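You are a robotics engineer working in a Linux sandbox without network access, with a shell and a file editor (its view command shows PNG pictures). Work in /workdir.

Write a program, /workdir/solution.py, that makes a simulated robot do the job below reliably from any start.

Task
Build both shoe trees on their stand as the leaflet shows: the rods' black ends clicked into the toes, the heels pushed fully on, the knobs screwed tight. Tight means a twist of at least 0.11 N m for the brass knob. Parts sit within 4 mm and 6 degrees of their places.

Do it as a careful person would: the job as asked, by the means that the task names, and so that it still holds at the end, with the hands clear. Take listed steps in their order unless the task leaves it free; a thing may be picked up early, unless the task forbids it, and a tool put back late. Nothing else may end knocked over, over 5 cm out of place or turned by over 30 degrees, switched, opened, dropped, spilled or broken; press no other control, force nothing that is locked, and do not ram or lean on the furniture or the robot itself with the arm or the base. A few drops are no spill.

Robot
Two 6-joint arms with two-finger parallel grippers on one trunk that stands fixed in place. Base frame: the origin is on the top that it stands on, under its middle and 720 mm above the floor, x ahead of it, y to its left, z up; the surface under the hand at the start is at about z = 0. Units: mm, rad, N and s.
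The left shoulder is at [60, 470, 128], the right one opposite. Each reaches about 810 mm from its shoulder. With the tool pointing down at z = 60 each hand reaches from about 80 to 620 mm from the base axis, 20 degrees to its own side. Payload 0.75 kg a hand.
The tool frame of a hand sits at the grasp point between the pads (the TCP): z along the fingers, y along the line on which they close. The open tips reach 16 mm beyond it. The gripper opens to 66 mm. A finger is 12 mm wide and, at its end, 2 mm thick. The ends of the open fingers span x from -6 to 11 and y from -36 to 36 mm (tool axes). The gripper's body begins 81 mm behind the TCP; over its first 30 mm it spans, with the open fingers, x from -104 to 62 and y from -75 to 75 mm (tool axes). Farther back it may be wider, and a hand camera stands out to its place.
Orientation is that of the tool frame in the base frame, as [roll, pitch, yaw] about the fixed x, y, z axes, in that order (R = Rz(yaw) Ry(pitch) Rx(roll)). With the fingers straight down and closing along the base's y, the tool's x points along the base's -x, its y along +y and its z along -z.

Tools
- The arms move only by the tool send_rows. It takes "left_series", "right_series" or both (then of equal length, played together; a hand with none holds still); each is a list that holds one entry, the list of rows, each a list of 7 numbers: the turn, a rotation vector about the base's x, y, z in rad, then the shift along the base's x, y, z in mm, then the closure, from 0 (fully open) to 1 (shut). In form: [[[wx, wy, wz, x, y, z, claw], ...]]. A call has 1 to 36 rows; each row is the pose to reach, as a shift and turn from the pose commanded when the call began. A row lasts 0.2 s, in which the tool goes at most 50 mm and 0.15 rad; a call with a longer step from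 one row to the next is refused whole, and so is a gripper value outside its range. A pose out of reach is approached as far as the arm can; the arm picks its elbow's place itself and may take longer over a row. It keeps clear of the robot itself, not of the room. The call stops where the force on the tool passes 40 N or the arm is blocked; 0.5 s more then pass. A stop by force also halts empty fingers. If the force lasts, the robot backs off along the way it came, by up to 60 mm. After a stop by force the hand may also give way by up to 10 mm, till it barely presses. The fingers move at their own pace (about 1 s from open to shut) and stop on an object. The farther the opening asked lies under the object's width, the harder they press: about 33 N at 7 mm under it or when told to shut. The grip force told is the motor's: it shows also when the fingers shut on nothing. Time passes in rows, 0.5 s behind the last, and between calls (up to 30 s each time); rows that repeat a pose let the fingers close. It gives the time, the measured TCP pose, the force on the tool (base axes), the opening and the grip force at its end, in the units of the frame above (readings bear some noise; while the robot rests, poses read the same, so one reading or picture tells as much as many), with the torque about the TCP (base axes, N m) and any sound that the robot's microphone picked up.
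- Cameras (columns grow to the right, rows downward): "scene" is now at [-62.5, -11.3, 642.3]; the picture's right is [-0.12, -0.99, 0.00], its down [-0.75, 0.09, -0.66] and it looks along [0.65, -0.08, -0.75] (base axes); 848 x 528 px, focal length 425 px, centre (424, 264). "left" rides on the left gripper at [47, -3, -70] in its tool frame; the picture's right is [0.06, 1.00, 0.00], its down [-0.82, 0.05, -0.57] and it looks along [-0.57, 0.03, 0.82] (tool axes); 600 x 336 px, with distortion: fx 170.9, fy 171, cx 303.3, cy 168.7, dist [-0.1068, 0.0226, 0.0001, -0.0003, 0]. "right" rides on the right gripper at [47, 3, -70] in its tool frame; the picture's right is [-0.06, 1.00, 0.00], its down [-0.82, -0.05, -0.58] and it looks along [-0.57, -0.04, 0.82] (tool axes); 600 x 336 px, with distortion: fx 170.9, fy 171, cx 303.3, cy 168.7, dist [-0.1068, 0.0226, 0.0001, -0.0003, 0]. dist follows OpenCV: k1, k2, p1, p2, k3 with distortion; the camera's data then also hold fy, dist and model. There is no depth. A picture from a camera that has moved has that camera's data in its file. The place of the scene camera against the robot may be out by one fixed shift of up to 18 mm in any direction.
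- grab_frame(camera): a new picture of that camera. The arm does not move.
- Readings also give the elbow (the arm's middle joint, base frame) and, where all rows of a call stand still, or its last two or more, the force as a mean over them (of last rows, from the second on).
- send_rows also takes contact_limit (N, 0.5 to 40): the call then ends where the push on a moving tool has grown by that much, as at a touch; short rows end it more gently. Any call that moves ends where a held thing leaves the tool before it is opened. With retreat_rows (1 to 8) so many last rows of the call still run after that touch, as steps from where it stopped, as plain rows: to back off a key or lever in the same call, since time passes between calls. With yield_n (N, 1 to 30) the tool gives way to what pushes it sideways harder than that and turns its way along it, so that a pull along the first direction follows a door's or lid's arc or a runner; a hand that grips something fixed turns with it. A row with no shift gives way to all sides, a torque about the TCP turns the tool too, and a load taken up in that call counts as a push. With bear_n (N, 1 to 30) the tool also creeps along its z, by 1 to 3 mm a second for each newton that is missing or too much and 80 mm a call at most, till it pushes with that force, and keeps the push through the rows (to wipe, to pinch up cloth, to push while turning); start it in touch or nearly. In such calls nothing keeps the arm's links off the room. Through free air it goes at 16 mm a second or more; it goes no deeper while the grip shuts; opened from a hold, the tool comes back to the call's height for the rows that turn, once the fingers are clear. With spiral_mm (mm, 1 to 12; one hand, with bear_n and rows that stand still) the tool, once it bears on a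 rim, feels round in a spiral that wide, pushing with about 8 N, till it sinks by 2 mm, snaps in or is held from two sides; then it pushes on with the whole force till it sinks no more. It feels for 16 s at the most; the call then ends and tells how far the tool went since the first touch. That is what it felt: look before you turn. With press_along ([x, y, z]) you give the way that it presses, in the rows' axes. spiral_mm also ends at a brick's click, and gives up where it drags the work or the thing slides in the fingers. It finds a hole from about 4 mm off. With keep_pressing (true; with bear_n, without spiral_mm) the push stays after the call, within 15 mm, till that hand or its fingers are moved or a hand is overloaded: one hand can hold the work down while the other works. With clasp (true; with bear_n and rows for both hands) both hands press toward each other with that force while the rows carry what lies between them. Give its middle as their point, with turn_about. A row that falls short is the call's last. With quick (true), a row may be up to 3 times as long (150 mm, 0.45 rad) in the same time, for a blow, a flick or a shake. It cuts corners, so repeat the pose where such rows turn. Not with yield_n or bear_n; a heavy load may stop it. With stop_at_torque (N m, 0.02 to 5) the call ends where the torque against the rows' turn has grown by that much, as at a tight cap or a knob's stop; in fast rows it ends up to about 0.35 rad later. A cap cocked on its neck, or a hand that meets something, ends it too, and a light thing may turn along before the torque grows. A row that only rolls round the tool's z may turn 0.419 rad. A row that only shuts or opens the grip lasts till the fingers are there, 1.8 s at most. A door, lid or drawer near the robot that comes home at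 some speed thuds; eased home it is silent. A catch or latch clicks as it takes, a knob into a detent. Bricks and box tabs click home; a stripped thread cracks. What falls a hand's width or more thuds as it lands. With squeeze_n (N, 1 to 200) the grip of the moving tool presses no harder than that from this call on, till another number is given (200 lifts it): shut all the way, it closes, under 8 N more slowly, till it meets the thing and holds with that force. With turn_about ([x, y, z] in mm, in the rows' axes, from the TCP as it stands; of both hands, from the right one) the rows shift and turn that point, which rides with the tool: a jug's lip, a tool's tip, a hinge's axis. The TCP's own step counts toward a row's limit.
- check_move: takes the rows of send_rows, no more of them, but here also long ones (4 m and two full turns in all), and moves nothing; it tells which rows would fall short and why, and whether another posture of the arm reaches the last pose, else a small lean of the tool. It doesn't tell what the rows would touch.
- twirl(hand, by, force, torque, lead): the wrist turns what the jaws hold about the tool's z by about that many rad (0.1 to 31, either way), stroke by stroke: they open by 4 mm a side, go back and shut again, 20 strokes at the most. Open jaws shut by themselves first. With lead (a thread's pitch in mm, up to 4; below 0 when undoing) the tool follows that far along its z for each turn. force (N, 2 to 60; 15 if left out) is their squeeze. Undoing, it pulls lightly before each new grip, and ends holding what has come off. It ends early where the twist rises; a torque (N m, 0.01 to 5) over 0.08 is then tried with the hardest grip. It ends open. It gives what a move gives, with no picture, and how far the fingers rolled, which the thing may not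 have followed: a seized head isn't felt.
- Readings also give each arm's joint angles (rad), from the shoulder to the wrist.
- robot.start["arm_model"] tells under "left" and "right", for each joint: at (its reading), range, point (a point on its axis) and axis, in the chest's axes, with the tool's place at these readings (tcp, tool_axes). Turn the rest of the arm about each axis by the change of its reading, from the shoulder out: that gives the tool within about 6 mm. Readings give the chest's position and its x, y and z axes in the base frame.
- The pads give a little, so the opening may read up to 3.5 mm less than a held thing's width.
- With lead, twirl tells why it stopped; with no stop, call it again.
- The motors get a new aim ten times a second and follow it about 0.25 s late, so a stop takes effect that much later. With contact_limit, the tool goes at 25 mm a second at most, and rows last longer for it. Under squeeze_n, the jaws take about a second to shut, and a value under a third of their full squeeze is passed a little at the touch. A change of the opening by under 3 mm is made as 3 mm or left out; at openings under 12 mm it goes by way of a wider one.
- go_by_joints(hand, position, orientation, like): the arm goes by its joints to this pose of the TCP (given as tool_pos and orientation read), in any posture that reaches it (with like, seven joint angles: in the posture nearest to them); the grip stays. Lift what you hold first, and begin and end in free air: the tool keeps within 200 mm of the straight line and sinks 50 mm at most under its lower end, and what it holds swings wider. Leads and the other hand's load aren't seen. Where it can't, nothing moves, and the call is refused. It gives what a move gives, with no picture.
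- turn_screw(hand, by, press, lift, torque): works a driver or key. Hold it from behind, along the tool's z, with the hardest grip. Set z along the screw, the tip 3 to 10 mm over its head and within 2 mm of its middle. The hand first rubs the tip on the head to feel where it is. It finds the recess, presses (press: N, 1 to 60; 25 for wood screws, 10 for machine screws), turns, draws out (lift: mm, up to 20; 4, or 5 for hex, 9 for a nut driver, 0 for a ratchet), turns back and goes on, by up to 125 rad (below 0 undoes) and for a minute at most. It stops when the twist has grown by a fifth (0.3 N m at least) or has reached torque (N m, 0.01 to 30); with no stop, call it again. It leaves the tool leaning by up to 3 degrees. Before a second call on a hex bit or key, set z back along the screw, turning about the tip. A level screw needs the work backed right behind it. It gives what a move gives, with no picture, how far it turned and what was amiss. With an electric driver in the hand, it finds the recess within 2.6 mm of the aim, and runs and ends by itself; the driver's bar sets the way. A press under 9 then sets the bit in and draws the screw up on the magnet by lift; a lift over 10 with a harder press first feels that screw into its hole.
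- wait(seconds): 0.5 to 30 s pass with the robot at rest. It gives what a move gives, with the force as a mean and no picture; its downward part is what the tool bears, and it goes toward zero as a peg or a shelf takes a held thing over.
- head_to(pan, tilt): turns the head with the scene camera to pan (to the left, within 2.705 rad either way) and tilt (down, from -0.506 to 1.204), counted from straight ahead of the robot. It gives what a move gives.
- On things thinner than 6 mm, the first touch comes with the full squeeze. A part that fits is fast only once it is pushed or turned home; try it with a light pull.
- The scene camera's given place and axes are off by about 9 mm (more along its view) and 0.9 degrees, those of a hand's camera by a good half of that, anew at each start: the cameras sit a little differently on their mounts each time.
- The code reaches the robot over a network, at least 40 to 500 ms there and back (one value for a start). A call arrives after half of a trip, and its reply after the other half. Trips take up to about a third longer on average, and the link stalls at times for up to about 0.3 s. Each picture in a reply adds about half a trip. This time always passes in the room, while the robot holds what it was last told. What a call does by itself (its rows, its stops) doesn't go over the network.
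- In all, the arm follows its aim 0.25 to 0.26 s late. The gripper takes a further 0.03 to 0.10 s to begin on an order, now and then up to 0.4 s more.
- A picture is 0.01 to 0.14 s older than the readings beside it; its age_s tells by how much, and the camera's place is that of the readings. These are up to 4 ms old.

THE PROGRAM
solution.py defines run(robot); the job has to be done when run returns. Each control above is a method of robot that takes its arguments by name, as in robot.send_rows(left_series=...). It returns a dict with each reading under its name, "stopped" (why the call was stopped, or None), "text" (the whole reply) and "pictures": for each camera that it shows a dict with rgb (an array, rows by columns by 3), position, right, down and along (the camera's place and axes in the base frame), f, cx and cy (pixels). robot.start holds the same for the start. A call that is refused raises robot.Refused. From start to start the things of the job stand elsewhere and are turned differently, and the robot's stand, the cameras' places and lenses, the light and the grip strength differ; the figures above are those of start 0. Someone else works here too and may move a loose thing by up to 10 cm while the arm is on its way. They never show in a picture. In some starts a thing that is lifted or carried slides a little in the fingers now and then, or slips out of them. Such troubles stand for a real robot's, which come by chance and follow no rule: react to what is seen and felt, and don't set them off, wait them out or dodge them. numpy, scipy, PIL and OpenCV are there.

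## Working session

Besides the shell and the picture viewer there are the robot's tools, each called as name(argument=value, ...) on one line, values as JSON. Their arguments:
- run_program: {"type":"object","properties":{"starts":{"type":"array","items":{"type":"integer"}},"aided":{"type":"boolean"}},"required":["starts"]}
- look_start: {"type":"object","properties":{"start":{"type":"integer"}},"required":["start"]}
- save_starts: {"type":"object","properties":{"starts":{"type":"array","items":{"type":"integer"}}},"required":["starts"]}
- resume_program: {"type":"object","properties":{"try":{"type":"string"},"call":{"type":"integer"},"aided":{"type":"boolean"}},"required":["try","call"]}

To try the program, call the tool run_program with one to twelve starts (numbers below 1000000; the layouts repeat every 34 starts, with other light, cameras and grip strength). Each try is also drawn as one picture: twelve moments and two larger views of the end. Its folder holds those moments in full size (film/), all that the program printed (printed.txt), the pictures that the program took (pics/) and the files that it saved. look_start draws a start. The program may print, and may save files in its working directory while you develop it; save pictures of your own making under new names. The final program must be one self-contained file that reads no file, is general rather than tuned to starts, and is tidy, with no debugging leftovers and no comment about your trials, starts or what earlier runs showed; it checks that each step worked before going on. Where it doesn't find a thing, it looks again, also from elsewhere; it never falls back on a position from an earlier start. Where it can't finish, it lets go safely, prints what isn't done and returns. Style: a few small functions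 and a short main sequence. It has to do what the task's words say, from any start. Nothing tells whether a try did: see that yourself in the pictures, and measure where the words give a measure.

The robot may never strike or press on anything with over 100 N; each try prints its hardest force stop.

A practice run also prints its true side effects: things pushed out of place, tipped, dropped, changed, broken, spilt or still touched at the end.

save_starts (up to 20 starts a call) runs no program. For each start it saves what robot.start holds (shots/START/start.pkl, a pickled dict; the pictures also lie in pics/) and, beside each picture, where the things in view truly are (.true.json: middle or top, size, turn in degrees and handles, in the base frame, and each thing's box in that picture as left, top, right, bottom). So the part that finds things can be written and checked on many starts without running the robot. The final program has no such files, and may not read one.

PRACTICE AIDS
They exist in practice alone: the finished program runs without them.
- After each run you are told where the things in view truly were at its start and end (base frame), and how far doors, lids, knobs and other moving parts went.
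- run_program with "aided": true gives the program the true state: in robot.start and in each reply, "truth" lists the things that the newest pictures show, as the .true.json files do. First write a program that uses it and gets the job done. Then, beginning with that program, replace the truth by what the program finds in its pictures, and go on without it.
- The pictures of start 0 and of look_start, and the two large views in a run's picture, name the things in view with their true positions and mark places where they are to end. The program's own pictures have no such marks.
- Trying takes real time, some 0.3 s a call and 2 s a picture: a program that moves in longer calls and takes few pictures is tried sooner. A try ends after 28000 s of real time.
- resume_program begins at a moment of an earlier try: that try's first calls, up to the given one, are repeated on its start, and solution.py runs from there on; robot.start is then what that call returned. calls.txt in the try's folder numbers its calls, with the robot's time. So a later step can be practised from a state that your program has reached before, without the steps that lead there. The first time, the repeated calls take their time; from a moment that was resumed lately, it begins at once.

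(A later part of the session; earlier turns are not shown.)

```bash
cd /workdir; cat src/g_bench.py
```

```text
# ---------------------------------------------------------------- the bench

class Bench:
    """The two arms, calibrated to the stand, and what is known of the parts."""

    def __init__(self, robot):
        self.robot, self.stand, self.placed, self.loose = robot, find_stand(robot), {}, []
        self.arms = self.left, self.right = Arm(robot, 'left', self.stand), Arm(robot, 'right', self.stand)
        self.left.other, self.right.other = self.right, self.left
        self.pressed, self.back, self.misses = None, LEAFLETS, 0
        self.sighted, self.hemmed_in, self.failed_grips = [], [], []
        self.knack = np.array([0.7, 0, -0.5])

    def park(self, arm):
        x, y, _ = arm.chain.shoulder
        goal = inv(self.stand) @ shift(x + 200, 0.6 * y, 290) @ hand(-np.sign(y) * 40)
        if norm(step_between(arm.pose, goal)[:3]) > 25:
            arm.travel(goal)

    def masked(self, picture, spared=None):
        for (part, *_), T in self.placed.items():
            if part is not spared:
                picture.cover(part, T)
        return picture

    def anchor(self, moved):
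        """Keeps the frame on the stand, which has moved so."""
        moved = shift(*moved[:2, 3]) @ turn(z=heading(moved))
        self.stand = self.stand @ moved
        for arm in self.arms:
            arm.calibration.foot_as_told = inv(moved) @ arm.calibration.foot_as_told

    def locate(self, arm):
        """Looks where the stand is now, since its board slides easily."""
        side = np.sign(arm.chain.shoulder[1])
        for _ in range(3):
            if self.view(arm, np.array([0, side * 70, STAND_TOP]), 230, -side * 90, 0.3):
                fit = fit_pose(self.masked(arm.look()), stand_edges, np.eye(4), spread(((6, 6, 0.2), (0.05, 0.05, 1))))
                if fit.share > 0.55:
                    return self.anchor(fit.pose)
            self.park(arm)
            self.anchor(inv(self.stand) @ find_stand(self.robot))
        raise Failed('the stand was lost from view')

    def clearance(self, arm, tool, gap):
        """How far a hand keeps from the room, the robot and the parts. Its tips may come near the ground."""
        own = hand_points(gap)
        points = apply(tool, own)
        gaps = [self.back + 0.45 * points[:, 2] - points[:, 0],
                (points[:, 2] - ground(points)) * np.where(own[:, 2] > 0, 30, 1),
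                *(outside(points, box) for box in (FENCE, *CRADLES)),
                *(outside(apply(inv(arm.other.pose), points), box) - 20 for box in HAND),
                outside(apply(self.stand, points), [(-60, -50, 0), (65, 50, 90)])]
        things = [(part, T) for (part, *_), T in self.placed.items()] + self.loose
        return np.min(gaps + [beyond(apply(inv(T), points), part.body) for part, T in things])

    def view(self, arm, spot, distance, facing=None, above=0.1, pitches=(0, -20, 20, -40), unlike=None):
        """Brings a hand's camera to bear on a spot, from whichever side it can, or from another than `unlike`."""
        yaws = [] if facing is None else [facing, facing + 180]
        yaws += list(arm.bearing(spot) + np.roll([0, 45, -45, 90, -90, 135, -135], -self.misses))
        for farther, pitch, yaw in product((1, 1.2), pitches, yaws):
            goal = arm.viewing(spot, farther * distance, hand(yaw, pitch), above)
            sight = unit(spot - apply(goal, arm.calibration.mount_as_told[:3, 3]))
            if ((unlike is None or sight @ unit(spot - unlike.pose[:3, 3]) < 0.85)
                    and norm(arm.outward(goal[:3, 3])) > 170 and arm.reaches(goal)
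                    and self.clearance(arm, goal, 66) > 10 and arm.allows(arm.route(goal))):
                arm.open()
                arm.travel(goal)
                return True
        return False

    def overviews(self, arms):
        """Pictures of the table: from the head, then from the hands."""
        for arm in arms * 2:
            picture = grab(self.robot, 'scene')
            stand = fit_stand(picture)
            picture.pose = inv(self.stand if stand is None else stand) @ picture.pose
            yield self.masked(picture)
            for x, y in (-130, 200), (50, 200), (50, 420), (-130, 420), (-130, 0), (30, 0):
                if self.view(self.use(arm, arms), np.array([x, np.sign(arm.chain.shoulder[1]) * y, 0]), 330):
                    yield self.masked(arm.look())
            self.park(arm)

    def use(self, arm, arms):
        """Gets the other arm out of the way of this one."""
        for other in arms:
            if other is not arm and other.pose[2, 3] < 280:
                self.park(other)
        return arm

    def close_up(self, arm, part, rough, unlike=None):
        """Gives a close picture of a part that was sighted and its rough pose in it, following it if it has moved."""
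        for _ in range(3):
            spot = spot_of(part, rough)
            how = {Rod: (175, heading(rough), 0.5), Knob: (150, None, 0.1, (27, 15, 0, -20))}.get(part, (190,))
            if not self.view(arm, spot, *how, unlike=unlike):
                break
            picture = self.masked(arm.look())
            near = nearest_first(part, sightings(picture, part), spot)
            if not near or norm(spot_of(part, near[0]) - spot) > 140:
                break
            rough = near[0]
            if norm(spot_of(part, rough) - spot) < 25:
                return picture, rough
        raise Failed(f'the {part.name} is not seen from near')

    def examine(self, arm, part, rough):
        """Looks closely at a part that was sighted and gives its pose."""
        picture, rough = self.close_up(arm, part, rough)
        if part is Knob:
            other, again = self.close_up(arm, part, rough, picture)
            T = recognise_knob([picture, other], [spot_of(part, rough), spot_of(part, again)])
        else:
            T = recognise(picture, part, rough)
        if T is None:
            raise Failed(f'this is no {part.name}')
        picture.cover(part, T, 6)
        self.loose = neighbours(picture, spot_of(part, T))
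        return T

    def candidates(self, arms, part, toward, expected):
        yield from expected
        for picture in self.overviews(arms):
            self.sighted = nearest_first(part, sightings(picture, part), toward)[:4]
            yield from sorted(self.sighted, key=lambda T: sum(norm(spot_of(part, T) - spot) < 25 for spot in self.hemmed_in))

    def find(self, arms, part, toward, *expected):
        """Looks for a loose part, the nearest to a point first. Gives the arm that is at it, and its pose."""
        self.loose = []
        for rough in self.candidates(arms, part, toward, expected):
            arm = min(arms, key=lambda arm: norm(arm.outward(spot_of(part, rough) - (0, 50, 0))))
            with suppress(Failed):
                return arm, self.examine(self.use(arm, arms), part, rough)
            self.misses += 1
        raise Failed(f'no {part.name} was found')

    def room(self, arm, goal, gap):
        """The clearance of a hand that comes in to a pose, fingers first."""
        way = goal, goal @ shift(z=-55)
        upright = goal[2, 2] < -0.6 and abs(goal[2, 1]) < 0.45
        untried = all(norm(step_between(goal, other) * [1, 1, 1, 60, 60, 60]) > 8 for other in self.failed_grips)
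        if upright and untried and all(map(arm.reaches, way)):
            return min(self.clearance(arm, G, gap) for G in way)
        return -np.inf

    def choose(self, arm, part, T, grips, places):
        """The first of the places, with the first of the grips, for which the hand has room at both ends."""
        self.back = max(self.back, apply(T, part.body)[:, 0].max() + 2)
        rooms = [self.room(arm, T @ grip, part.opening) for grip in grips]
        for needed in 8, 3, -3:
            fitting = [grip for grip, room in zip(grips, rooms) if room > needed]
            for place in places:
                for grip in list(fitting):
                    if self.room(arm, place @ grip, part.opening) > needed:
                        nearer = shift(*-6 * unit(arm.outward(T[:3, 3])), -4) @ T @ grip
                        if arm.allows([*arm.route(T @ grip @ shift(z=-55)), nearer]):
                            return grip, place
                        fitting = [other for other in fitting if other is not grip]
        self.hemmed_in.append(spot_of(part, T))
        raise Failed(f'there is no room to take the {part.name}')

    def take(self, arm, part, T, grip):
        """Takes hold of a part, watching that it stays where it was."""
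        self.failed_grips.append(T @ grip)
        arm.set_gap(part.opening)
        arm.travel(T @ grip @ shift(z=-55))
        for back in 24, 10:
            fit = fit_part(self.masked(arm.look(), part), part, T, spread(((3, 3, 0.3), (0.3, 0.3, 2))))
            if fit.share < 0.3 or norm(step_between(T, fit.pose)[:3]) > 7:
                raise Failed(f'the {part.name} is no longer where it was')
            if part in (Heel, Knob):
                T = shift(*step_between(T, fit.pose)[:2]) @ T
            arm.move(T @ grip @ shift(z=-back), 10)
        arm.move(T @ grip, 10)
        arm.settle(T @ grip, 1.2)
        arm.set_gap(0)
        if abs(arm.gap + 1.5 - part.width) > 4:
            arm.set_gap(part.opening)
            raise Failed(f'the {part.name} was missed')
        self.failed_grips.pop()
        arm.hold = Hold(arm, part, T)
        return arm.hold

    def press(self, x):
        """Presses a toe into its recess with the left fingertips, which also keeps the board from sliding."""
        arm = self.left
        if self.pressed != x:
            self.clear()
            self.locate(self.right)
            goal = shift(x, TOE_BACK + 80, RECESS_FLOOR + 31) @ hand(-90, 45) @ shift(-8, 0, -16)
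            arm.set_gap(0)
            arm.travel(shift(0, 6, 22) @ goal, 110)
            arm.move(shift(0, 2, 8) @ goal, 8)
            self.pressed = x
            arm.glide([shift(0, -1, -3) @ goal])
            arm.press(np.array([0, -5, -17]))

    def let_up(self):
        if self.pressed is not None:
            self.pressed = None
            self.left.relax()
            self.left.move(shift(0, 10, 55) @ self.left.pose)

    def clear(self):
        """Puts back what the hands hold and takes them away."""
        for arm in self.right, self.left:
            for attempt in range(3):
                with suppress(*MISHAPS, self.robot.Refused):
                    hold = arm.hold
                    if arm.holds and hold.origin is not None and attempt == 0:
                        hold.put_down(hold.origin, 75)
                    elif hold:
                        hold.release()
                    if arm is self.left:
                        self.let_up()
                    self.park(arm)
                    break


class Hold:
    """A part in a hand. `pose` is the part's pose in the tool's frame."""

    def __init__(self, arm, part, T):
        self.arm, self.part = arm, part
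        held = inv(arm.pose) @ T
        across = np.abs(held[1, :2]).argmax()
        squared = np.cross(held[:3, across], (0, np.sign(held[1, across]), 0))
        if part in (Rod, Heel):
            held = about(spot_of(part, held), twist(np.r_[0, 0, 0, squared])) @ held
        self.pose = shift(y=-apply(held, part.body.min(0) / 2 + part.body.max(0) / 2)[1]) @ held
        self.origin = self.where
        self.seen = None if part in (Rod, Knob) else self.see(self.pose).pose

    @property
    def where(self):
        return self.arm.pose @ self.pose

    def tool(self, T):
        """Where the hand has to be for the part to be at a pose."""
        return T @ inv(self.pose)

    def see(self, guess):
        picture = self.arm.look()
        return fit_part(picture, self.part, guess, spread(((3, 0.5, 3), (0.7, 4, 0.7))), picture.tool)

    def feel(self):
        if not self.arm.holds:
            raise Failed(f'the {self.part.name} slipped out of the fingers')

    def follow(self):
        """Follows a slip in the fingers."""
        self.feel()
        fit = self.see(self.seen)
        if np.abs(apply(fit.pose, self.part.body) - apply(self.seen, self.part.body)).max() > 3:
            self.pose, self.seen = fit.pose @ inv(self.seen) @ self.pose, fit.pose

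    def follow_tip(self, picture, pivots):
        """Finds how far a rod has pivoted between the fingers, from where its tip is seen."""
        self.feel()
        pinch = apply(inv(self.pose), (3, 0, 8)) * (0, 1, 0)
        guesses = [self.pose @ about(pinch, turn(x=pivot)) for pivot in pivots]
        cov = spread((0.3, (0.1, 2, 0.7)))
        fits = [fit_pose(picture, Rod.tip_edges, guess, cov, pinch, picture.tool) for guess in guesses]
        fit = max(fits, key=lambda fit: fit.count)
        note('tip', fit, apply(inv(self.pose) @ fit.pose, (0, 20, 0)) - (0, 20, 0))  # dev
        if fit.share > 0.5:
            self.pose = fit.pose

    def carry(self, T, level):
        """Takes the part to a pose, with its underside passing at a level."""
        below = self.arm.pose[2, 3] - apply(self.where, self.part.body)[:, 2].min()
        self.arm.travel(self.tool(T), level + below)

    def put_down(self, T, level):
        self.carry(shift(z=35) @ T, level)
        if self.seen is not None:
            self.follow()
        self.arm.move(self.tool(shift(z=10) @ T), 10)
        self.arm.glide([self.tool(shift(z=-1) @ T)])
        self.arm.push(np.array([0, 0, -2]))
        note('put down', self.where)  # dev
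        self.release()

    def release(self):
        self.arm.relax()
        self.arm.set_gap(min(self.part.opening, 2 * self.part.width))
        self.arm.hold = None
        self.arm.move(self.arm.pose @ shift(z=-50))
```

```bash
cd /workdir; cat src/h_steps.py
```

```text
# ---------------------------------------------------------------- the steps

HEEL_PLACE = TOE_BACK - TOE_TO_HEEL
KNOB_GRIP_HEIGHT = STAND_TOP + HEEL_HEIGHT + 22
STROKE = 320  # degrees
SNUG, TIGHT = 0.1, 0.22  # N m; the felt twist holds some 0.03 of the wrist's own friction


def seat_toe(bench, x):
    """Slides a toe into its recess, nose first."""
    place = shift(x, TOE_BACK, RECESS_FLOOR)
    bench.locate(bench.left)
    arm, T = bench.find([bench.left], Toe, (x, 110, 0))
    hold = bench.take(arm, Toe, T, bench.choose(arm, Toe, T, Toe.grips, [place])[0])
    nose_down = place @ about((0, 110, 0), turn(x=-7))
    hold.carry(shift(0, -9, 36) @ nose_down, 64)
    hold.follow()
    for z in 18, 10:
        arm.move(hold.tool(shift(0, -9, z) @ nose_down), 8)
    hold.follow()
    arm.glide([hold.tool(T) for T in (shift(0, -9, 2) @ nose_down, shift(0, 2, 2) @ nose_down, shift(0, 2, 0.5) @ place)])
    arm.push(np.array([0, 0, -3]))
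    note('toe at', hold.where)  # dev
    hold.feel()
    if hold.where[2, 3] > RECESS_FLOOR + 3.5:
        raise Failed('the toe did not sink into its recess')
    hold.release()
    bench.view(arm, spot_of(Toe, place), 170, -90)
    fit = fit_part(bench.masked(arm.look()), SeatedToe, place, spread((2, 2)))
    note('TOE', fit)  # dev
    truth('toe', fit.pose)  # dev
    if fit.share < 0.55 or norm(step_between(place, fit.pose)[:3]) > 4 or lean(fit.pose) > 5:
        raise Failed('the toe does not lie in its recess')
    bench.placed[Toe, x] = place


def see_bore(bench, x, side):
    """Looks at a seated toe. Gives the pose of a bore, rolled toward the hand, and whether a rod is in it."""
    arm = bench.right
    arm.open()
    arm.travel(arm.viewing((x, TOE_BACK, 47), 130, hand(90, 15), 0.05), 100)
    picture = arm.look()
    for (part, *_), T in bench.placed.items():
        if part is Rod:
            picture.cover(part, T, 1)
    cov = spread(((2, 2, 0.2), (0.2, 0.2, 1)))
    fits = [fit_part(picture, SeatedToe, shift(x, TOE_BACK + y, RECESS_FLOOR), cov) for y in (-3, 1)]
    toe = max(fits, key=lambda fit: fit.count)
    if toe.share < 0.5:
        raise Failed('the toe is not seen in its recess')
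    place = toe.pose @ shift(side, 0, TOE_BORE_HEIGHT) @ turn(y=-25)
    cov = spread(((0.7, 0.1, 0.5), (2, 0.1, 2)))
    fits = [fit_pose(picture, Rod.steel_edges, about(place[:3, 3], turn(x=droop)) @ place, cov) for droop in (0, 4)]
    note('ROD', *fits)  # dev
    return place, max(fit.share for fit in fits) > 0.45


def peck(hold, place, aside):
    """Aims a rod's tip at the bore by sight and feels whether it goes in."""
    arm = hold.arm
    for y in -58, -48:
        arm.move(hold.tool(shift(y=y) @ place), 8)
    picture = arm.look()
    hold.follow_tip(picture, (0, -3, 3, -6, 6))
    mouth = fit_pose(picture, lambda eye: bore(np.zeros(3), 3.6, -1, eye), place, spread(((2, 0.1, 2), 0.01)))
    note('mouth', mouth)  # dev
    truth('rod', hold.where, picture)  # dev
    place = shift(*aside) @ (mouth.pose if mouth.share > 0.7 else place)
    for y in -36, -26:
        arm.move(hold.tool(shift(y=y) @ place), 8)
    note('tip at', apply(inv(place) @ hold.where, (0, 20, 0)))  # dev
    for y, least in (-15, -17.5), (-9, -12.5), (0, -4.5):
        arm.glide([hold.tool(shift(y=y) @ place)], 4)
        note('TIP', np.array(aside), apply(inv(place) @ hold.where, (0, 20, 0)), _ST['last']['right_force'])  # dev
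        if (inv(place) @ hold.where)[1, 3] < least:
            arm.glide([hold.tool(shift(y=-36) @ place)], 8)
            return False
    return True


def insert_rod(bench, place):
    """Puts a rod's black end into a bore, trying round the aim that worked last."""
    arm, T = bench.find([bench.right], Rod, (place[0, 3], -200, 0))
    hold = bench.take(arm, Rod, T, bench.choose(arm, Rod, T, Rod.grips, [T])[0])
    arm.snapped = False
    around = 1.5 * np.array([(0, 0, 0), (1, 0, 0), (-1, 0, 0), (0, 0, 1), (0, 0, -1),
                             (0, 0, 0), (1, 0, 1), (-1, 0, -1), (1, 0, -1), (-1, 0, 1)])
    for asides in np.split(bench.knack + around, 2):
        hold.carry(shift(0, -62, 18) @ place, 55)
        hold.follow_tip(arm.look(), range(-15, 16, 3))
        for aside in asides:
            if peck(hold, place, aside):
                bench.knack = 0.7 * aside + 0.3 * bench.knack
                arm.push(place[:3, 1] * 7)
                return hold.release()
    raise Failed('the rod did not go into the toe')


def click_home(arm, place):
    """Pushes ever harder with the shut fingers on the drooping end of a rod that is in its bore, till it clicks."""
    touch = shift(2.5, 0, -10.5) @ place @ shift(y=-96) @ hand(90, 19) @ shift(3, 0, -16)
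    arm.set_gap(0)
    arm.travel(shift(0, -24, 20) @ touch, 100)
    for y in -20, -9:
        arm.move(shift(y=y) @ touch, 8)
    arm.glide([shift(y=2) @ touch], 4)
    for force in 8, 12, 15, 18, 21, 24, 26:
        if not arm.snapped:
            note('before', force, step_between(touch, arm.pose)[:3], _ST['last']['right_force'])  # dev
            arm.push(place[:3, 1] * force)
    arm.relax()
    arm.glide([shift(y=-12) @ touch])
    if not arm.snapped:
        raise Failed('the rod did not click into the toe')


def fit_rod(bench, x, side):
    bench.press(x)
    place, filled = see_bore(bench, x, side)
    if not filled:
        insert_rod(bench, place)
        place, filled = see_bore(bench, x, side)
    if not filled:
        raise Failed('the rod did not stay in the toe')
    if not bench.right.snapped:
        click_home(bench.right, place)
    bench.placed[Rod, x, side] = place


def see_heel(bench, T):
    """Looks at a tree from behind for its heel, which is near a pose. Gives the picture and the heel's pose."""
    arm = bench.right
    arm.open()
    arm.travel(arm.viewing(apply(T, (0, 50, 15)), 180, hand(90, 0), 0.2))
    picture = arm.look()
    cov = spread(((3, 3, 0.2), (0.2, 0.2, 4)))
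    fit = max((fit_part(picture, Heel, shift(y=y) @ T, cov) for y in (0, 5, -5)), key=lambda fit: fit.count)
    if fit.share < 0.45:
        raise Failed('the heel is not seen on the stand')
    return picture, fit.pose


def fit_rodded_toe(picture, x, heel):
    """Fits a toe with its rods, in a picture that also shows a heel."""
    free = picture.free.copy()
    picture.cover(Heel, heel)
    fit = fit_part(picture, RoddedToe, shift(x, TOE_BACK - 1, RECESS_FLOOR), spread(((1.5, 1.5, 0.2), (0.2, 0.2, 1))))
    picture.free = free
    return fit


def slide_on(hold, place):
    """Slides a heel along the stand onto the rods until it goes no farther. Tells whether it did."""
    for dx in 0, -1, 1, -2, 2, -0.5, 0.5, -3, 3, -1.5, 1.5:
        hold.arm.glide([hold.tool(place @ shift(dx, y)) for y in (-37, -30, -24, -17)], 4)
        note('HEEL', dx, inv(place) @ hold.where, _ST['last']['right_force'])  # dev
        if (inv(place) @ hold.where)[1, 3] > -20.5:
            hold.arm.glide([hold.tool(place @ shift(y=y)) for y in (-8, 2)], 4)
            for force in 6, 10, 14, 18:
                before = hold.where
                hold.arm.push(place[:3, 1] * force)
                note('HEEL push', force, inv(place) @ hold.where, _ST['last']['right_force'])  # dev
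                if force > 6 and (inv(place) @ hold.where)[1, 3] > -4 and hold.where[1, 3] - before[1, 3] < 0.7:
                    return True
    hold.arm.glide([hold.tool(place @ shift(y=-39))], 4)
    return False


def take_heel(bench, T):
    """Takes a heel that stands on the stand by its sides, low down."""
    bench.loose = []
    hold = bench.take(bench.right, Heel, T, shift(0, 10, 12) @ hand(90, 25) @ shift(-3, 0, -16))
    hold.origin = None
    return hold


def mount_heel(bench, x):
    behind = shift(x, -118, STAND_TOP)
    bench.press(x)
    arm, T = bench.find([bench.right], Heel, spot_of(Heel, behind))
    if outside(T[:3, 3], [(x - 8, -128, 28), (x + 8, -75, 37)]) > 0 or norm(step_between(T, behind)[3:]) > 0.2:
        bench.take(arm, Heel, T, bench.choose(arm, Heel, T, Heel.grips, [behind])[0]).put_down(behind, 72)
        T = behind
    picture, T = see_heel(bench, T)
    place = fit_rodded_toe(picture, x, T).pose @ shift(0, -TOE_TO_HEEL, STAND_TOP - RECESS_FLOOR + 0.3)
    hold = take_heel(bench, T)
    if not slide_on(hold, place):
        raise Failed('the heel did not go onto the rods')
    hold.release()
    picture, T = see_heel(bench, place)
    truth('heel', T, picture)  # dev
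    if (inv(place) @ T)[1, 3] < -4:
        raise Failed('the heel is not fully on')
    bench.placed[Heel, x] = T


def knob_rests(T, tilt, bearing):
    """The ways to put a knob down. On its side it should lie across the arm, and otherwise than now."""
    if tilt != 90:
        return [turn(z=yaw) @ turn(x=tilt) for yaw in range(0, 360, 30)]
    across = [turn(z=bearing + yaw + half) @ turn(x=90) for yaw in (0, 30, -30, 60, -60) for half in (0, 180)]
    return [rest @ turn(z=spin) for rest in across if rest[:3, 2] @ T[:3, 2] < 0.7 for spin in range(0, 360, 60)]


def plan_knob(bench, arm, T):
    """The grip and the place for a knob's next move: upright to where both arms reach, or else one turn nearer to upright."""
    if lean(T) < 20:
        spots, tilts = apply(inv(bench.stand), [(165, y, 0) for y in (0, 55, -55)]), [0]
    else:
        side = np.sign(arm.chain.shoulder[1])
        spots = np.array([(x, side * y, 0) for x, y in ((-20, 330), (20, 290), (-70, 290))])
        tilts = (0, 90) if lean(T) < 135 else (90, 180)
    others = [spot_of(Knob, other) for other in bench.sighted + [other for _, other in bench.loose]]
    others = [other for other in others if norm(other - spot_of(Knob, T)) > 20]
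    spots = [spot for spot in spots if all(norm((other - spot)[:2]) > 50 for other in others)]
    for tilt in tilts:
        places = [resting(Knob, rest, spot) for spot in spots for rest in knob_rests(T, tilt, arm.bearing(spot))]
        with suppress(Failed):
            return bench.choose(arm, Knob, T, Knob.grips, places)
    raise Failed('there is no room to take the knob')


def fetch_knob(bench):
    """Hands a knob over by way of the table, standing it up first if need be. Gives the right hand's hold."""
    expected = []
    for _ in range(6):
        arm, T = bench.find(list(bench.arms), Knob, (-180, 0, 0), *expected)
        truth('knob', T)  # dev
        if arm is bench.right and lean(T) < 10 and any(bench.room(arm, T @ G, Knob.opening) > 3 for G in Knob.screwing_grips):
            return bench.take(arm, Knob, T, bench.choose(arm, Knob, T, Knob.screwing_grips, [T])[0])
        grip, place = plan_knob(bench, arm, T)
        bench.take(arm, Knob, T, grip).put_down(place, 95 if lean(T) < 20 else 50)
        expected = [place]
    raise Failed('the knob could not be stood up')


def wound_back(arm, point):
    """The hand upright at a point, with its wrist turned back as far as it goes."""
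    return shift(*point) @ hand(arm.bearing(point) + 160)


def see_under(hold, heel, cov):
    """Fits a heel over which the hand holds a knob."""
    picture = hold.arm.look()
    picture.cover(Knob, hold.where)
    return picture, fit_part(picture, Heel, heel, cov)


def see_stud(hold, heel):
    """Gives a heel's pose as its stud shows it."""
    picture, fit = see_under(hold, heel, spread(((2, 2, 0.2), (0.2, 0.2, 2))))
    if fit.share < 0.45:
        raise Failed('the heel is not seen on the stand')
    stud = fit_pose(picture, lambda eye: outline(Heel.stud, eye, YELLOW, 0.7), fit.pose, spread(((1, 1, 0.1), 0.01)))
    note('stud', stud)  # dev
    truth('heel', stud.pose)  # dev
    return stud.pose if stud.share > 0.6 else fit.pose


def has_caught(hold, heel):
    """Lifts a knob and draws it back a little. Tells whether the heel comes along."""
    arm = hold.arm
    heel, low = see_under(hold, heel, spread(((2, 2, 0.2), (0.2, 0.2, 3))))[1].pose, arm.pose
    arm.glide([shift(0, y, 4.5) @ low for y in (0, -5)], 3)
    picture, stayed = see_under(hold, heel, spread((0.4, 0.5)))
    came = fit_part(picture, Heel, shift(*step_between(low, arm.pose)[:3]) @ heel, spread((0.4, 1)))
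    note('PULL', step_between(low, arm.pose)[:3], stayed, came)  # dev
    truth('heel', heel)  # dev
    return came.count > stayed.count


def start_knob(bench, x):
    """Sets a knob on its stud and gives it the first turn."""
    bench.clear()
    bench.locate(bench.right)
    hold = fetch_knob(bench)
    arm, heel = hold.arm, bench.placed[Heel, x]
    for aside in (0, 0), (0, 0), (2, 0), (-2, 0), (0, 2), (0, -2):
        def above(height):
            return wound_back(arm, apply(heel, (*aside, STUD_TOP + height))) @ shift(*-hold.pose[:3, 3] - (1.4, 0, 0))

        arm.travel(above(28), 130)
        arm.fix_aim()
        arm.move(above(24), 8)
        hold.feel()
        heel = see_stud(hold, heel)
        for height in 14, 6:
            arm.move(above(height), 8)
        arm.glide([above(-4)], 4)
        note('KNOB', aside, inv(heel) @ hold.where, _ST['last']['right_force'], arm.gap)  # dev
        truth('knob', hold.where, arm.look())  # dev
        arm.roll(STROKE)
        note('KNOB rolled', inv(heel) @ hold.where, _ST['last']['right_force'], _ST['last']['right_torque'], arm.gap)  # dev
        hold.feel()
        low = arm.pose
        if has_caught(hold, heel):
            arm.glide([shift(0, 1, 1) @ low, low], 3)
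            bench.placed[Knob, x] = heel @ shift(z=HEEL_HEIGHT + 3)
            return hold.release()
    raise Failed('the knob did not catch its thread')


def see_tree(bench, x):
    """Looks at a tree with its heel on. Gives the picture, the toe's fit and the heel's pose."""
    bench.locate(bench.right)
    picture, heel = see_heel(bench, bench.placed[Heel, x])
    bench.placed[Heel, x] = heel
    return picture, fit_rodded_toe(picture, x, heel), heel


def true_up(bench, x, within=2):
    """Brings a tree in line with its recess and its heel fully on, unless they are within so many mm of that."""
    place = shift(x, HEEL_PLACE, STAND_TOP)
    for within in within, 2, 2.5, 3.3:
        _, toe, heel = see_tree(bench, x)
        aside, short = abs(heel[0, 3] - x), -TOE_TO_HEEL - (inv(toe.pose) @ heel)[1, 3]
        toe_aside = spot_of(Toe, toe.pose)[0] - x
        in_recess = toe.share > 0.5 and abs(toe_aside) < 2.6
        note('TREE', toe, heel, aside, short, toe_aside)  # dev
        truth('heel', heel)  # dev
        if in_recess and max(aside, short, abs(heading(heel)) / 2) < within:
            return
        hold = take_heel(bench, heel)
        swings = [0] if in_recess else [0, 6 * np.sign(toe_aside), 0]
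        back = shift(y=heel[1, 3] - HEEL_PLACE) @ place
        hold.arm.glide([hold.tool(back), *(hold.tool(shift(y=3) @ place @ turn(z=swing)) for swing in swings)], 3)
        note('TRUED', hold.where, _ST['last']['right_force'])  # dev
        bench.placed[Heel, x] = place
        hold.release()
        if not in_recess:
            bench.press(x)
            bench.clear()
    raise Failed('the tree does not stay in its recess with its heel fully on')


def come_down(arm, goal):
    """Brings the open fingers down round a knob."""
    arm.set_gap(Knob.opening)
    arm.travel(shift(z=34) @ goal, 130)
    arm.fix_aim()
    for z in 24, 8:
        arm.move(shift(z=z) @ goal, 8)


def grip_knob(arm, goal):
    arm.move(goal, 8)
    arm.settle(goal, 0.8)
    arm.relax()
    arm.set_gap(0)
    if abs(arm.gap + 1.5 - Knob.width) > 4:
        arm.set_gap(Knob.opening)
        raise Failed('the knob is not on its stud')
    arm.push(np.array([0, 0, -4]), firm=False)


def let_go(arm):
    arm.set_gap(40)
    arm.move(shift(z=35) @ arm.pose)


def run_down(arm, goal):
    """Turns a knob stroke by stroke till it is snug."""
    come_down(arm, shift(z=4) @ goal)
    for strokes in range(12):
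        grip_knob(arm, shift(z=max(0, 4 - 0.7 * strokes)) @ goal)
        start = arm.joints[5]  # dev
        stopped = arm.roll(STROKE, 5, stop_at_torque=SNUG)['stopped']
        note('STROKE', strokes * STROKE + np.degrees(arm.joints[5] - start), step_between(goal, arm.pose)[:3], _ST['last']['right_force'], str(_ST['last']['right_torque']), arm.gap)  # dev
        if stopped:
            return let_go(arm)
        arm.set_gap(40)
        arm.roll(-STROKE)
    raise Failed('the knob does not come down')


def nip_up(arm, goal):
    """Takes a knob with the middle of the pads and turns it on by small steps. Tells whether it is felt to be tight."""
    goal = goal @ shift(x=-2)
    come_down(arm, goal)
    grip_knob(arm, goal)
    twists = [0]
    while len(twists) < 20 and twists[-1] < TIGHT:
        arm.roll(2)
        twists.append(arm.twist_felt())
    note('NIP', str(np.round(twists, 2).tolist()), arm.gap, step_between(goal, arm.pose)[:3])  # dev
    let_go(arm)
    return twists[-1] >= TIGHT or np.mean(twists[-4:]) > TIGHT - 0.05


def tighten_knob(bench, x):
    """Screws a knob tight, while the left hand keeps the toe in its recess."""
    true_up(bench, x, 3)
    bench.press(x)
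    goal = wound_back(bench.right, np.array([x, HEEL_PLACE - 2.5, KNOB_GRIP_HEIGHT]))
    for _ in range(8):
        run_down(bench.right, goal)
        if nip_up(bench.right, goal):
            break
    else:
        raise Failed('the knob does not come tight')
    bench.clear()
    true_up(bench, x, 0)
    picture, _, heel = see_tree(bench, x)
    fit = fit_part(picture, Knob, heel @ shift(z=HEEL_HEIGHT + 2), spread(((0.3, 0.3, 2), 0.2)))
    note('SEAT', fit, (inv(heel) @ fit.pose)[2, 3] - HEEL_HEIGHT)  # dev
    truth('knob', fit.pose)  # dev
    if fit.share < 0.4 or (inv(heel) @ fit.pose)[2, 3] > HEEL_HEIGHT + 3:
        raise Failed('the knob is not down on its heel')


# ---------------------------------------------------------------- the job

def calibrate_arms(bench):
    for arm, side in (bench.left, 1), (bench.right, -1):
        bench.clear()
        if not (calibrate(arm, side) or calibrate(arm, side)):
            raise Failed(f'the {arm.name} arm could not be calibrated')
    bench.clear()


def steps():
    """What is to be done, in the leaflet's order, each with its function and that one's arguments."""
    trees = dict(zip(TREES, ('far', 'near')))
    yield 'getting to know the stand', calibrate_arms
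    for x, tree in trees.items():
        yield f'seating the {tree} toe', seat_toe, x
    for x, tree in trees.items():
        for side, which in zip(BORES, ('first', 'second')):
            yield f'clicking the {which} rod into the {tree} toe', fit_rod, x, side
    for x, tree in trees.items():
        yield f'pushing the {tree} heel on', mount_heel, x
    for x, tree in trees.items():
        yield f'starting the {tree} knob', start_knob, x
        yield f'tightening the {tree} knob', tighten_knob, x
    for x, tree in trees.items():
        yield f'checking the {tree} tree', true_up, x


def persist(bench, step, *args):
    """Does a step; after a mishap it clears the hands and begins the step again."""
    for tries_left in range(6, -1, -1):
        try:
            return step(bench, *args)
        except (*MISHAPS, bench.robot.Refused) as reason:
            note('MISHAP', str(reason))  # dev
            if not tries_left:
                raise
            bench.clear()


def run(robot):
    todo, bench = list(steps()), None
    try:
        bench = Bench(robot)
        while todo:
            persist(bench, *todo[0][1:])
            todo.pop(0)
            checkpoint(bench, str(len(todo)))  # dev
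        print('Both shoe trees are built.')
    except (*MISHAPS, robot.Refused) as reason:
        print(f'Gave up: {reason}. Not done:', ', '.join(name for name, *_ in todo))
    if bench is not None:
        bench.clear()
```

```bash
cd /workdir; sed -n '1,400p' runs/028_start3071/log.txt | grep -n "" | awk -F: '$1>0' | grep -E "TIP|tip|before|ROD|MISHAP|STOP|mouth|TOE|toe at|snap" | cut -c1-210 | head -120; ls runs/028_start3071 runs/028_start3071/film
```

```text
120:107 262s  toe at <49.9 15.7 26.3 | h-0.5 z(-0.2 0.5 +)>
126:115 275s  TOE Fit(0.88 n72 <49.4 17.8 27.4 | h-0.1 z(0.5 -1.1 +)> [-0.3  1.4  1.7  1.1  0.5 -0.1])
164:152 341s  toe at <-50.8 15.9 26.8 | h-0.4 z(-0.3 0.1 +)>
170:160 354s  TOE Fit(0.83 n68 <-49.8 17.5 26.4 | h0.8 z(0.3 -1.4 +)> [-0.4  1.   1.   1.4  0.3  0.8])
189:176 397s  ROD Fit(0.05 n4 <63.8 14.0 46.8 | h-0.2 z(-25.0 -0.3 +)> [-1.3  0.  -0.2  0.4  0.  -0.3]) Fit(0.05 n4 <63.7 14.0 46.8 | h1.3 z(-24.9 -4.0 +)> [-1.3 -0.  -0.1 -0.2 -0.   1.1])
221:200 451s   tip Fit(0.97 n28 <-45.9 -0.2 20.2 | h90.2 z(-15.6 -0.1 -)> [ 0.  -0.1 -0.   0.   0.4  0.2]) [ 0.3 -0.  -0.5]
224:204 458s   tip Fit(0.79 n23 <-45.9 -1.3 20.3 | h91.2 z(-15.8 -0.4 -)> [-0.1 -0.2 -0.1  0.  -5.8  1. ]) [ 1.4  0.1 -0.2]
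225:204 458s   mouth Fit(1.00 n16 <63.9 14.0 46.7 | h0.1 z(-25.0 -0.1 +)> [-1.1 -0.  -0.3 -0.  -0.  -0. ])
228:206 462s   tip at [-0.1 -6.6 -0.4]
229:207 464s   TIP [ 0.7  0.  -0.5] [ 0.5  4.2 -0.2] [-8.70 -13.90 -0.20]
230:208 466s   TIP [ 0.7  0.  -0.5] [ 0.2 10.8 -0.5] [-8.50 -13.10 0.30]
231:209 469s   TIP [ 0.7  0.  -0.5] [ 0.6 20.2 -0.4] [-8.90 -13.20 0.50]
240:218 486s  ROD Fit(0.75 n66 <64.4 13.8 46.3 | h0.7 z(-25.0 -4.6 +)> [ 0.1 -0.  -0.6  4.7  0.   0.1]) Fit(0.73 n66 <64.4 13.8 46.5 | h0.9 z(-25.0 -5.9 +)> [ 0.1 -0.  -0.4  2.  -0.   0.3])
242:220 491s     # send_rows {} STOP stopped in row 4 (right hand): the held thing left the tool; the commanded pose is now the measured one []
244:221 493s MISHAP the right hand was stopped on its way
267:243 557s  ROD Fit(0.69 n61 <63.6 14.8 46.8 | h1.3 z(-25.0 -4.5 +)> [-0.1 -0.  -0.1  4.3  0.   0.8]) Fit(0.75 n68 <63.7 14.7 46.7 | h0.6 z(-25.0 -6.5 +)> [-0.  -0.  -0.1  2.9  0.   0.1])
274:250 576s  before 8 [ 4.1 -3.5  0.3] [-12.10 -18.80 6.10]
275:251 577s  before 12 [ 5.7 -2.8  0.5] [-7.90 -17.50 5.30]
276:252 579s  before 15 [ 6.5 -2.4  0.9] [-10.90 -24.70 0.70]
277:253 581s  before 18 [ 7.4 -1.9  1.2] [-7.00 -24.60 4.60]
278:254 583s  before 21 [ 8.3 -1.2  1.2] [-9.60 -30.00 4.10]
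279:255 585s    # send_rows {} STOP stopped in row 5 (right hand): the force on the tool passed its limit at 40 N (the readings are from after the stop); the commanded pose is now the measured one []
280:256 587s  before 24 [ 9.1 -0.3  1.5] [-3.40 -3.90 -0.50]
281:257 589s    # send_rows {} STOP stopped in row 5 (right hand): the force on the tool passed its limit at 40 N (the readings are from after the stop); the commanded pose is now the measured one []
282:258 591s  before 26 [11.8  1.5  0.5] [-0.70 -0.90 0.10]
283:259 593s    # send_rows {} STOP stopped in row 5 (right hand): the force on the tool passed its limit at 40 N (the readings are from after the stop); the commanded pose is now the measured one []
285:262 599s MISHAP the rod did not click into the toe
308:284 665s  ROD Fit(0.74 n67 <64.3 14.9 46.7 | h0.7 z(-25.1 -6.0 +)> [-0.   0.  -0.2  6.3  0.   0. ]) Fit(0.71 n65 <64.3 14.9 46.8 | h1.0 z(-25.0 -7.4 +)> [-0.   0.  -0.1  3.8  0.   0.3])
315:291 683s  before 8 [ 4.6 -4.8  0.4] [-12.30 -21.60 5.40]
316:292 685s  before 12 [ 5.6 -4.7  0.6] [-9.00 -21.80 2.70]
317:293 687s  before 15 [ 6.7 -4.   0.5] [-11.20 -23.80 0.30]
318:294 689s  before 18 [ 8.2 -3.2  0.7] [-11.20 -29.50 2.70]
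319:295 691s  before 21 [ 1.8 16.6  8. ] [-5.90 -10.50 2.90]
320:296 693s  before 24 [-7.6 40.2 17.3] [-5.60 -6.50 2.30]
321:297 695s  before 26 [-20.2  67.1  28.4] [-7.70 -13.00 1.60]
323:300 706s MISHAP the rod did not click into the toe
346:322 772s  ROD Fit(0.73 n66 <64.5 14.5 46.7 | h0.1 z(-25.1 -5.9 +)> [ 0.3  0.  -0.2  6.5  0.  -0.6]) Fit(0.73 n68 <64.2 14.5 46.8 | h0.6 z(-25.0 -7.7 +)> [ 0.   0.  -0.2  4.2  0.  -0.1])
353:329 790s  before 8 [ 4.2 -4.7  0.2] [-13.00 -22.30 7.90]
354:330 792s  before 12 [ 4.7 -4.   0.5] [-6.10 -14.90 3.20]
355:331 794s  before 15 [ 6.5 -3.1  0.9] [-3.60 -18.10 2.90]
356:332 796s  before 18 [ 7.9 -2.6  0.7] [-7.50 -24.80 5.40]
357:333 798s  before 21 [ 9.8 -1.5  0.7] [-14.30 -32.60 3.10]
358:334 800s  before 24 [ 0.5 23.2 10.7] [-7.40 -9.30 1.40]
359:335 802s  before 26 [-11.5  52.5  22.5] [-7.90 -12.20 1.50]
361:338 813s MISHAP the rod did not click into the toe
384:360 879s  ROD Fit(0.77 n69 <64.7 14.9 46.7 | h0.9 z(-25.0 -6.0 +)> [ 0.2  0.  -0.2  6.2  0.  -0.1]) Fit(0.77 n69 <64.7 14.9 46.8 | h1.2 z(-25.0 -7.2 +)> [ 0.1  0.  -0.1  3.4  0.   0.2])
391:367 897s  before 8 [ 3.8 -5.   0.4] [-12.90 -23.30 6.80]
392:368 899s  before 12 [ 4.9 -4.3  0.5] [-7.80 -17.80 5.00]
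393:369 901s  before 15 [ 6.4 -3.2  0.5] [-5.60 -21.10 4.30]
394:370 903s  before 18 [ 8.1 -2.3  1.1] [-4.90 -22.80 5.20]
395:371 905s  before 21 [ 0.  19.1  9.7] [-5.20 -5.60 2.70]
396:372 907s  before 24 [-11.4  46.   19.3] [-8.30 -10.30 2.00]
397:373 909s  before 26 [-26.4  72.9  31. ] [-6.60 -13.00 2.50]
399:376 921s MISHAP the rod did not click into the toe
runs/028_start3071:
calls.txt
cp_0.pkl
cp_1.pkl
cp_10.pkl
cp_11.pkl
cp_12.pkl
cp_13.pkl
cp_14.pkl
cp_2.pkl
cp_3.pkl
cp_4.pkl
cp_5.pkl
cp_6.pkl
cp_7.pkl
cp_8.pkl
cp_9.pkl
film
film.png
log.txt
p000.pkl
p001.pkl
p002.pkl
p003.pkl
p004.pkl
p005.pkl
p006.pkl
p007.pkl
p008.pkl
p009.pkl
p010.pkl
p011.pkl
p012.pkl
p013.pkl
p014.pkl
p015.pkl
p016.pkl
p017.pkl
p018.pkl
p019.pkl
p020.pkl
p021.pkl
p022.pkl
p023.pkl
p024.pkl
p025.pkl
p026.pkl
p027.pkl
p028.pkl
p029.pkl
p030.pkl
p031.pkl
p032.pkl
p033.pkl
p034.pkl
p035.pkl
p036.pkl
p037.pkl
p038.pkl
p039.pkl
p040.pkl
p041.pkl
p042.pkl
p043.pkl
p044.pkl
p045.pkl
p046.pkl
p047.pkl
p048.pkl
p049.pkl
p050.pkl
p051.pkl
p052.pkl
p053.pkl
p054.pkl
p055.pkl
p056.pkl
p057.pkl
p058.pkl
p059.pkl
p060.pkl
p061.pkl
p062.pkl
p063.pkl
p064.pkl
p065.pkl
p066.pkl
p067.pkl
p068.pkl
p069.pkl
p070.pkl
p071.pkl
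p072.pkl
p073.pkl
p074.pkl
p075.pkl
p076.pkl
p077.pkl
p078.pkl
p079.pkl
p080.pkl
p081.pkl
p082.pkl
p083.pkl
p084.pkl
p085.pkl
p086.pkl
p087.pkl
p088.pkl
p089.pkl
p090.pkl
p091.pkl
p092.pkl
p093.pkl
p094.pkl
p095.pkl
p096.pkl
p097.pkl
p098.pkl
p099.pkl
p100.pkl
p101.pkl
p102.pkl
p103.pkl
p104.pkl
p105.pkl
p106.pkl
p107.pkl
p108.pkl
p109.pkl
p110.pkl
p111.pkl
p112.pkl
p113.pkl
p114.pkl
p115.pkl
p116.pkl
p117.pkl
p118.pkl
p119.pkl
p120.pkl
p121.pkl
p122.pkl
p123.pkl
p124.pkl
p125.pkl
p126.pkl
p127.pkl
p128.pkl
p129.pkl
p130.pkl
p131.pkl
p132.pkl
p133.pkl
p134.pkl
p135.pkl
p136.pkl
p137.pkl
p138.pkl
p139.pkl
p140.pkl
p141.pkl
p142.pkl
p143.pkl
p144.pkl
p145.pkl
p146.pkl
p147.pkl
p148.pkl
p149.pkl
p150.pkl
p151.pkl
p152.pkl
p153.pkl
p154.pkl
p155.pkl
p156.pkl
p157.pkl
p158.pkl
p159.pkl
p160.pkl
p161.pkl
p162.pkl
p163.pkl
p164.pkl
p165.pkl
p166.pkl
p167.pkl
p168.pkl
p169.pkl
p170.pkl
p171.pkl
p172.pkl
p173.pkl
p174.pkl
p175.pkl
p176.pkl
p177.pkl
p178.pkl
p179.pkl
p180.pkl
p181.pkl
p182.pkl
p183.pkl
p184.pkl
p185.pkl
p186.pkl
pics
printed.txt
sends.pkl
solution.py

runs/028_start3071/film:
00_0s.png
01_88s.png
02_205s.png
03_398s.png
04_758s.png
05_1037s.png
06_1518s.png
07_1920s.png
08_2414s.png
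09_2754s.png
10_3219s.png
11_3651s.png
```

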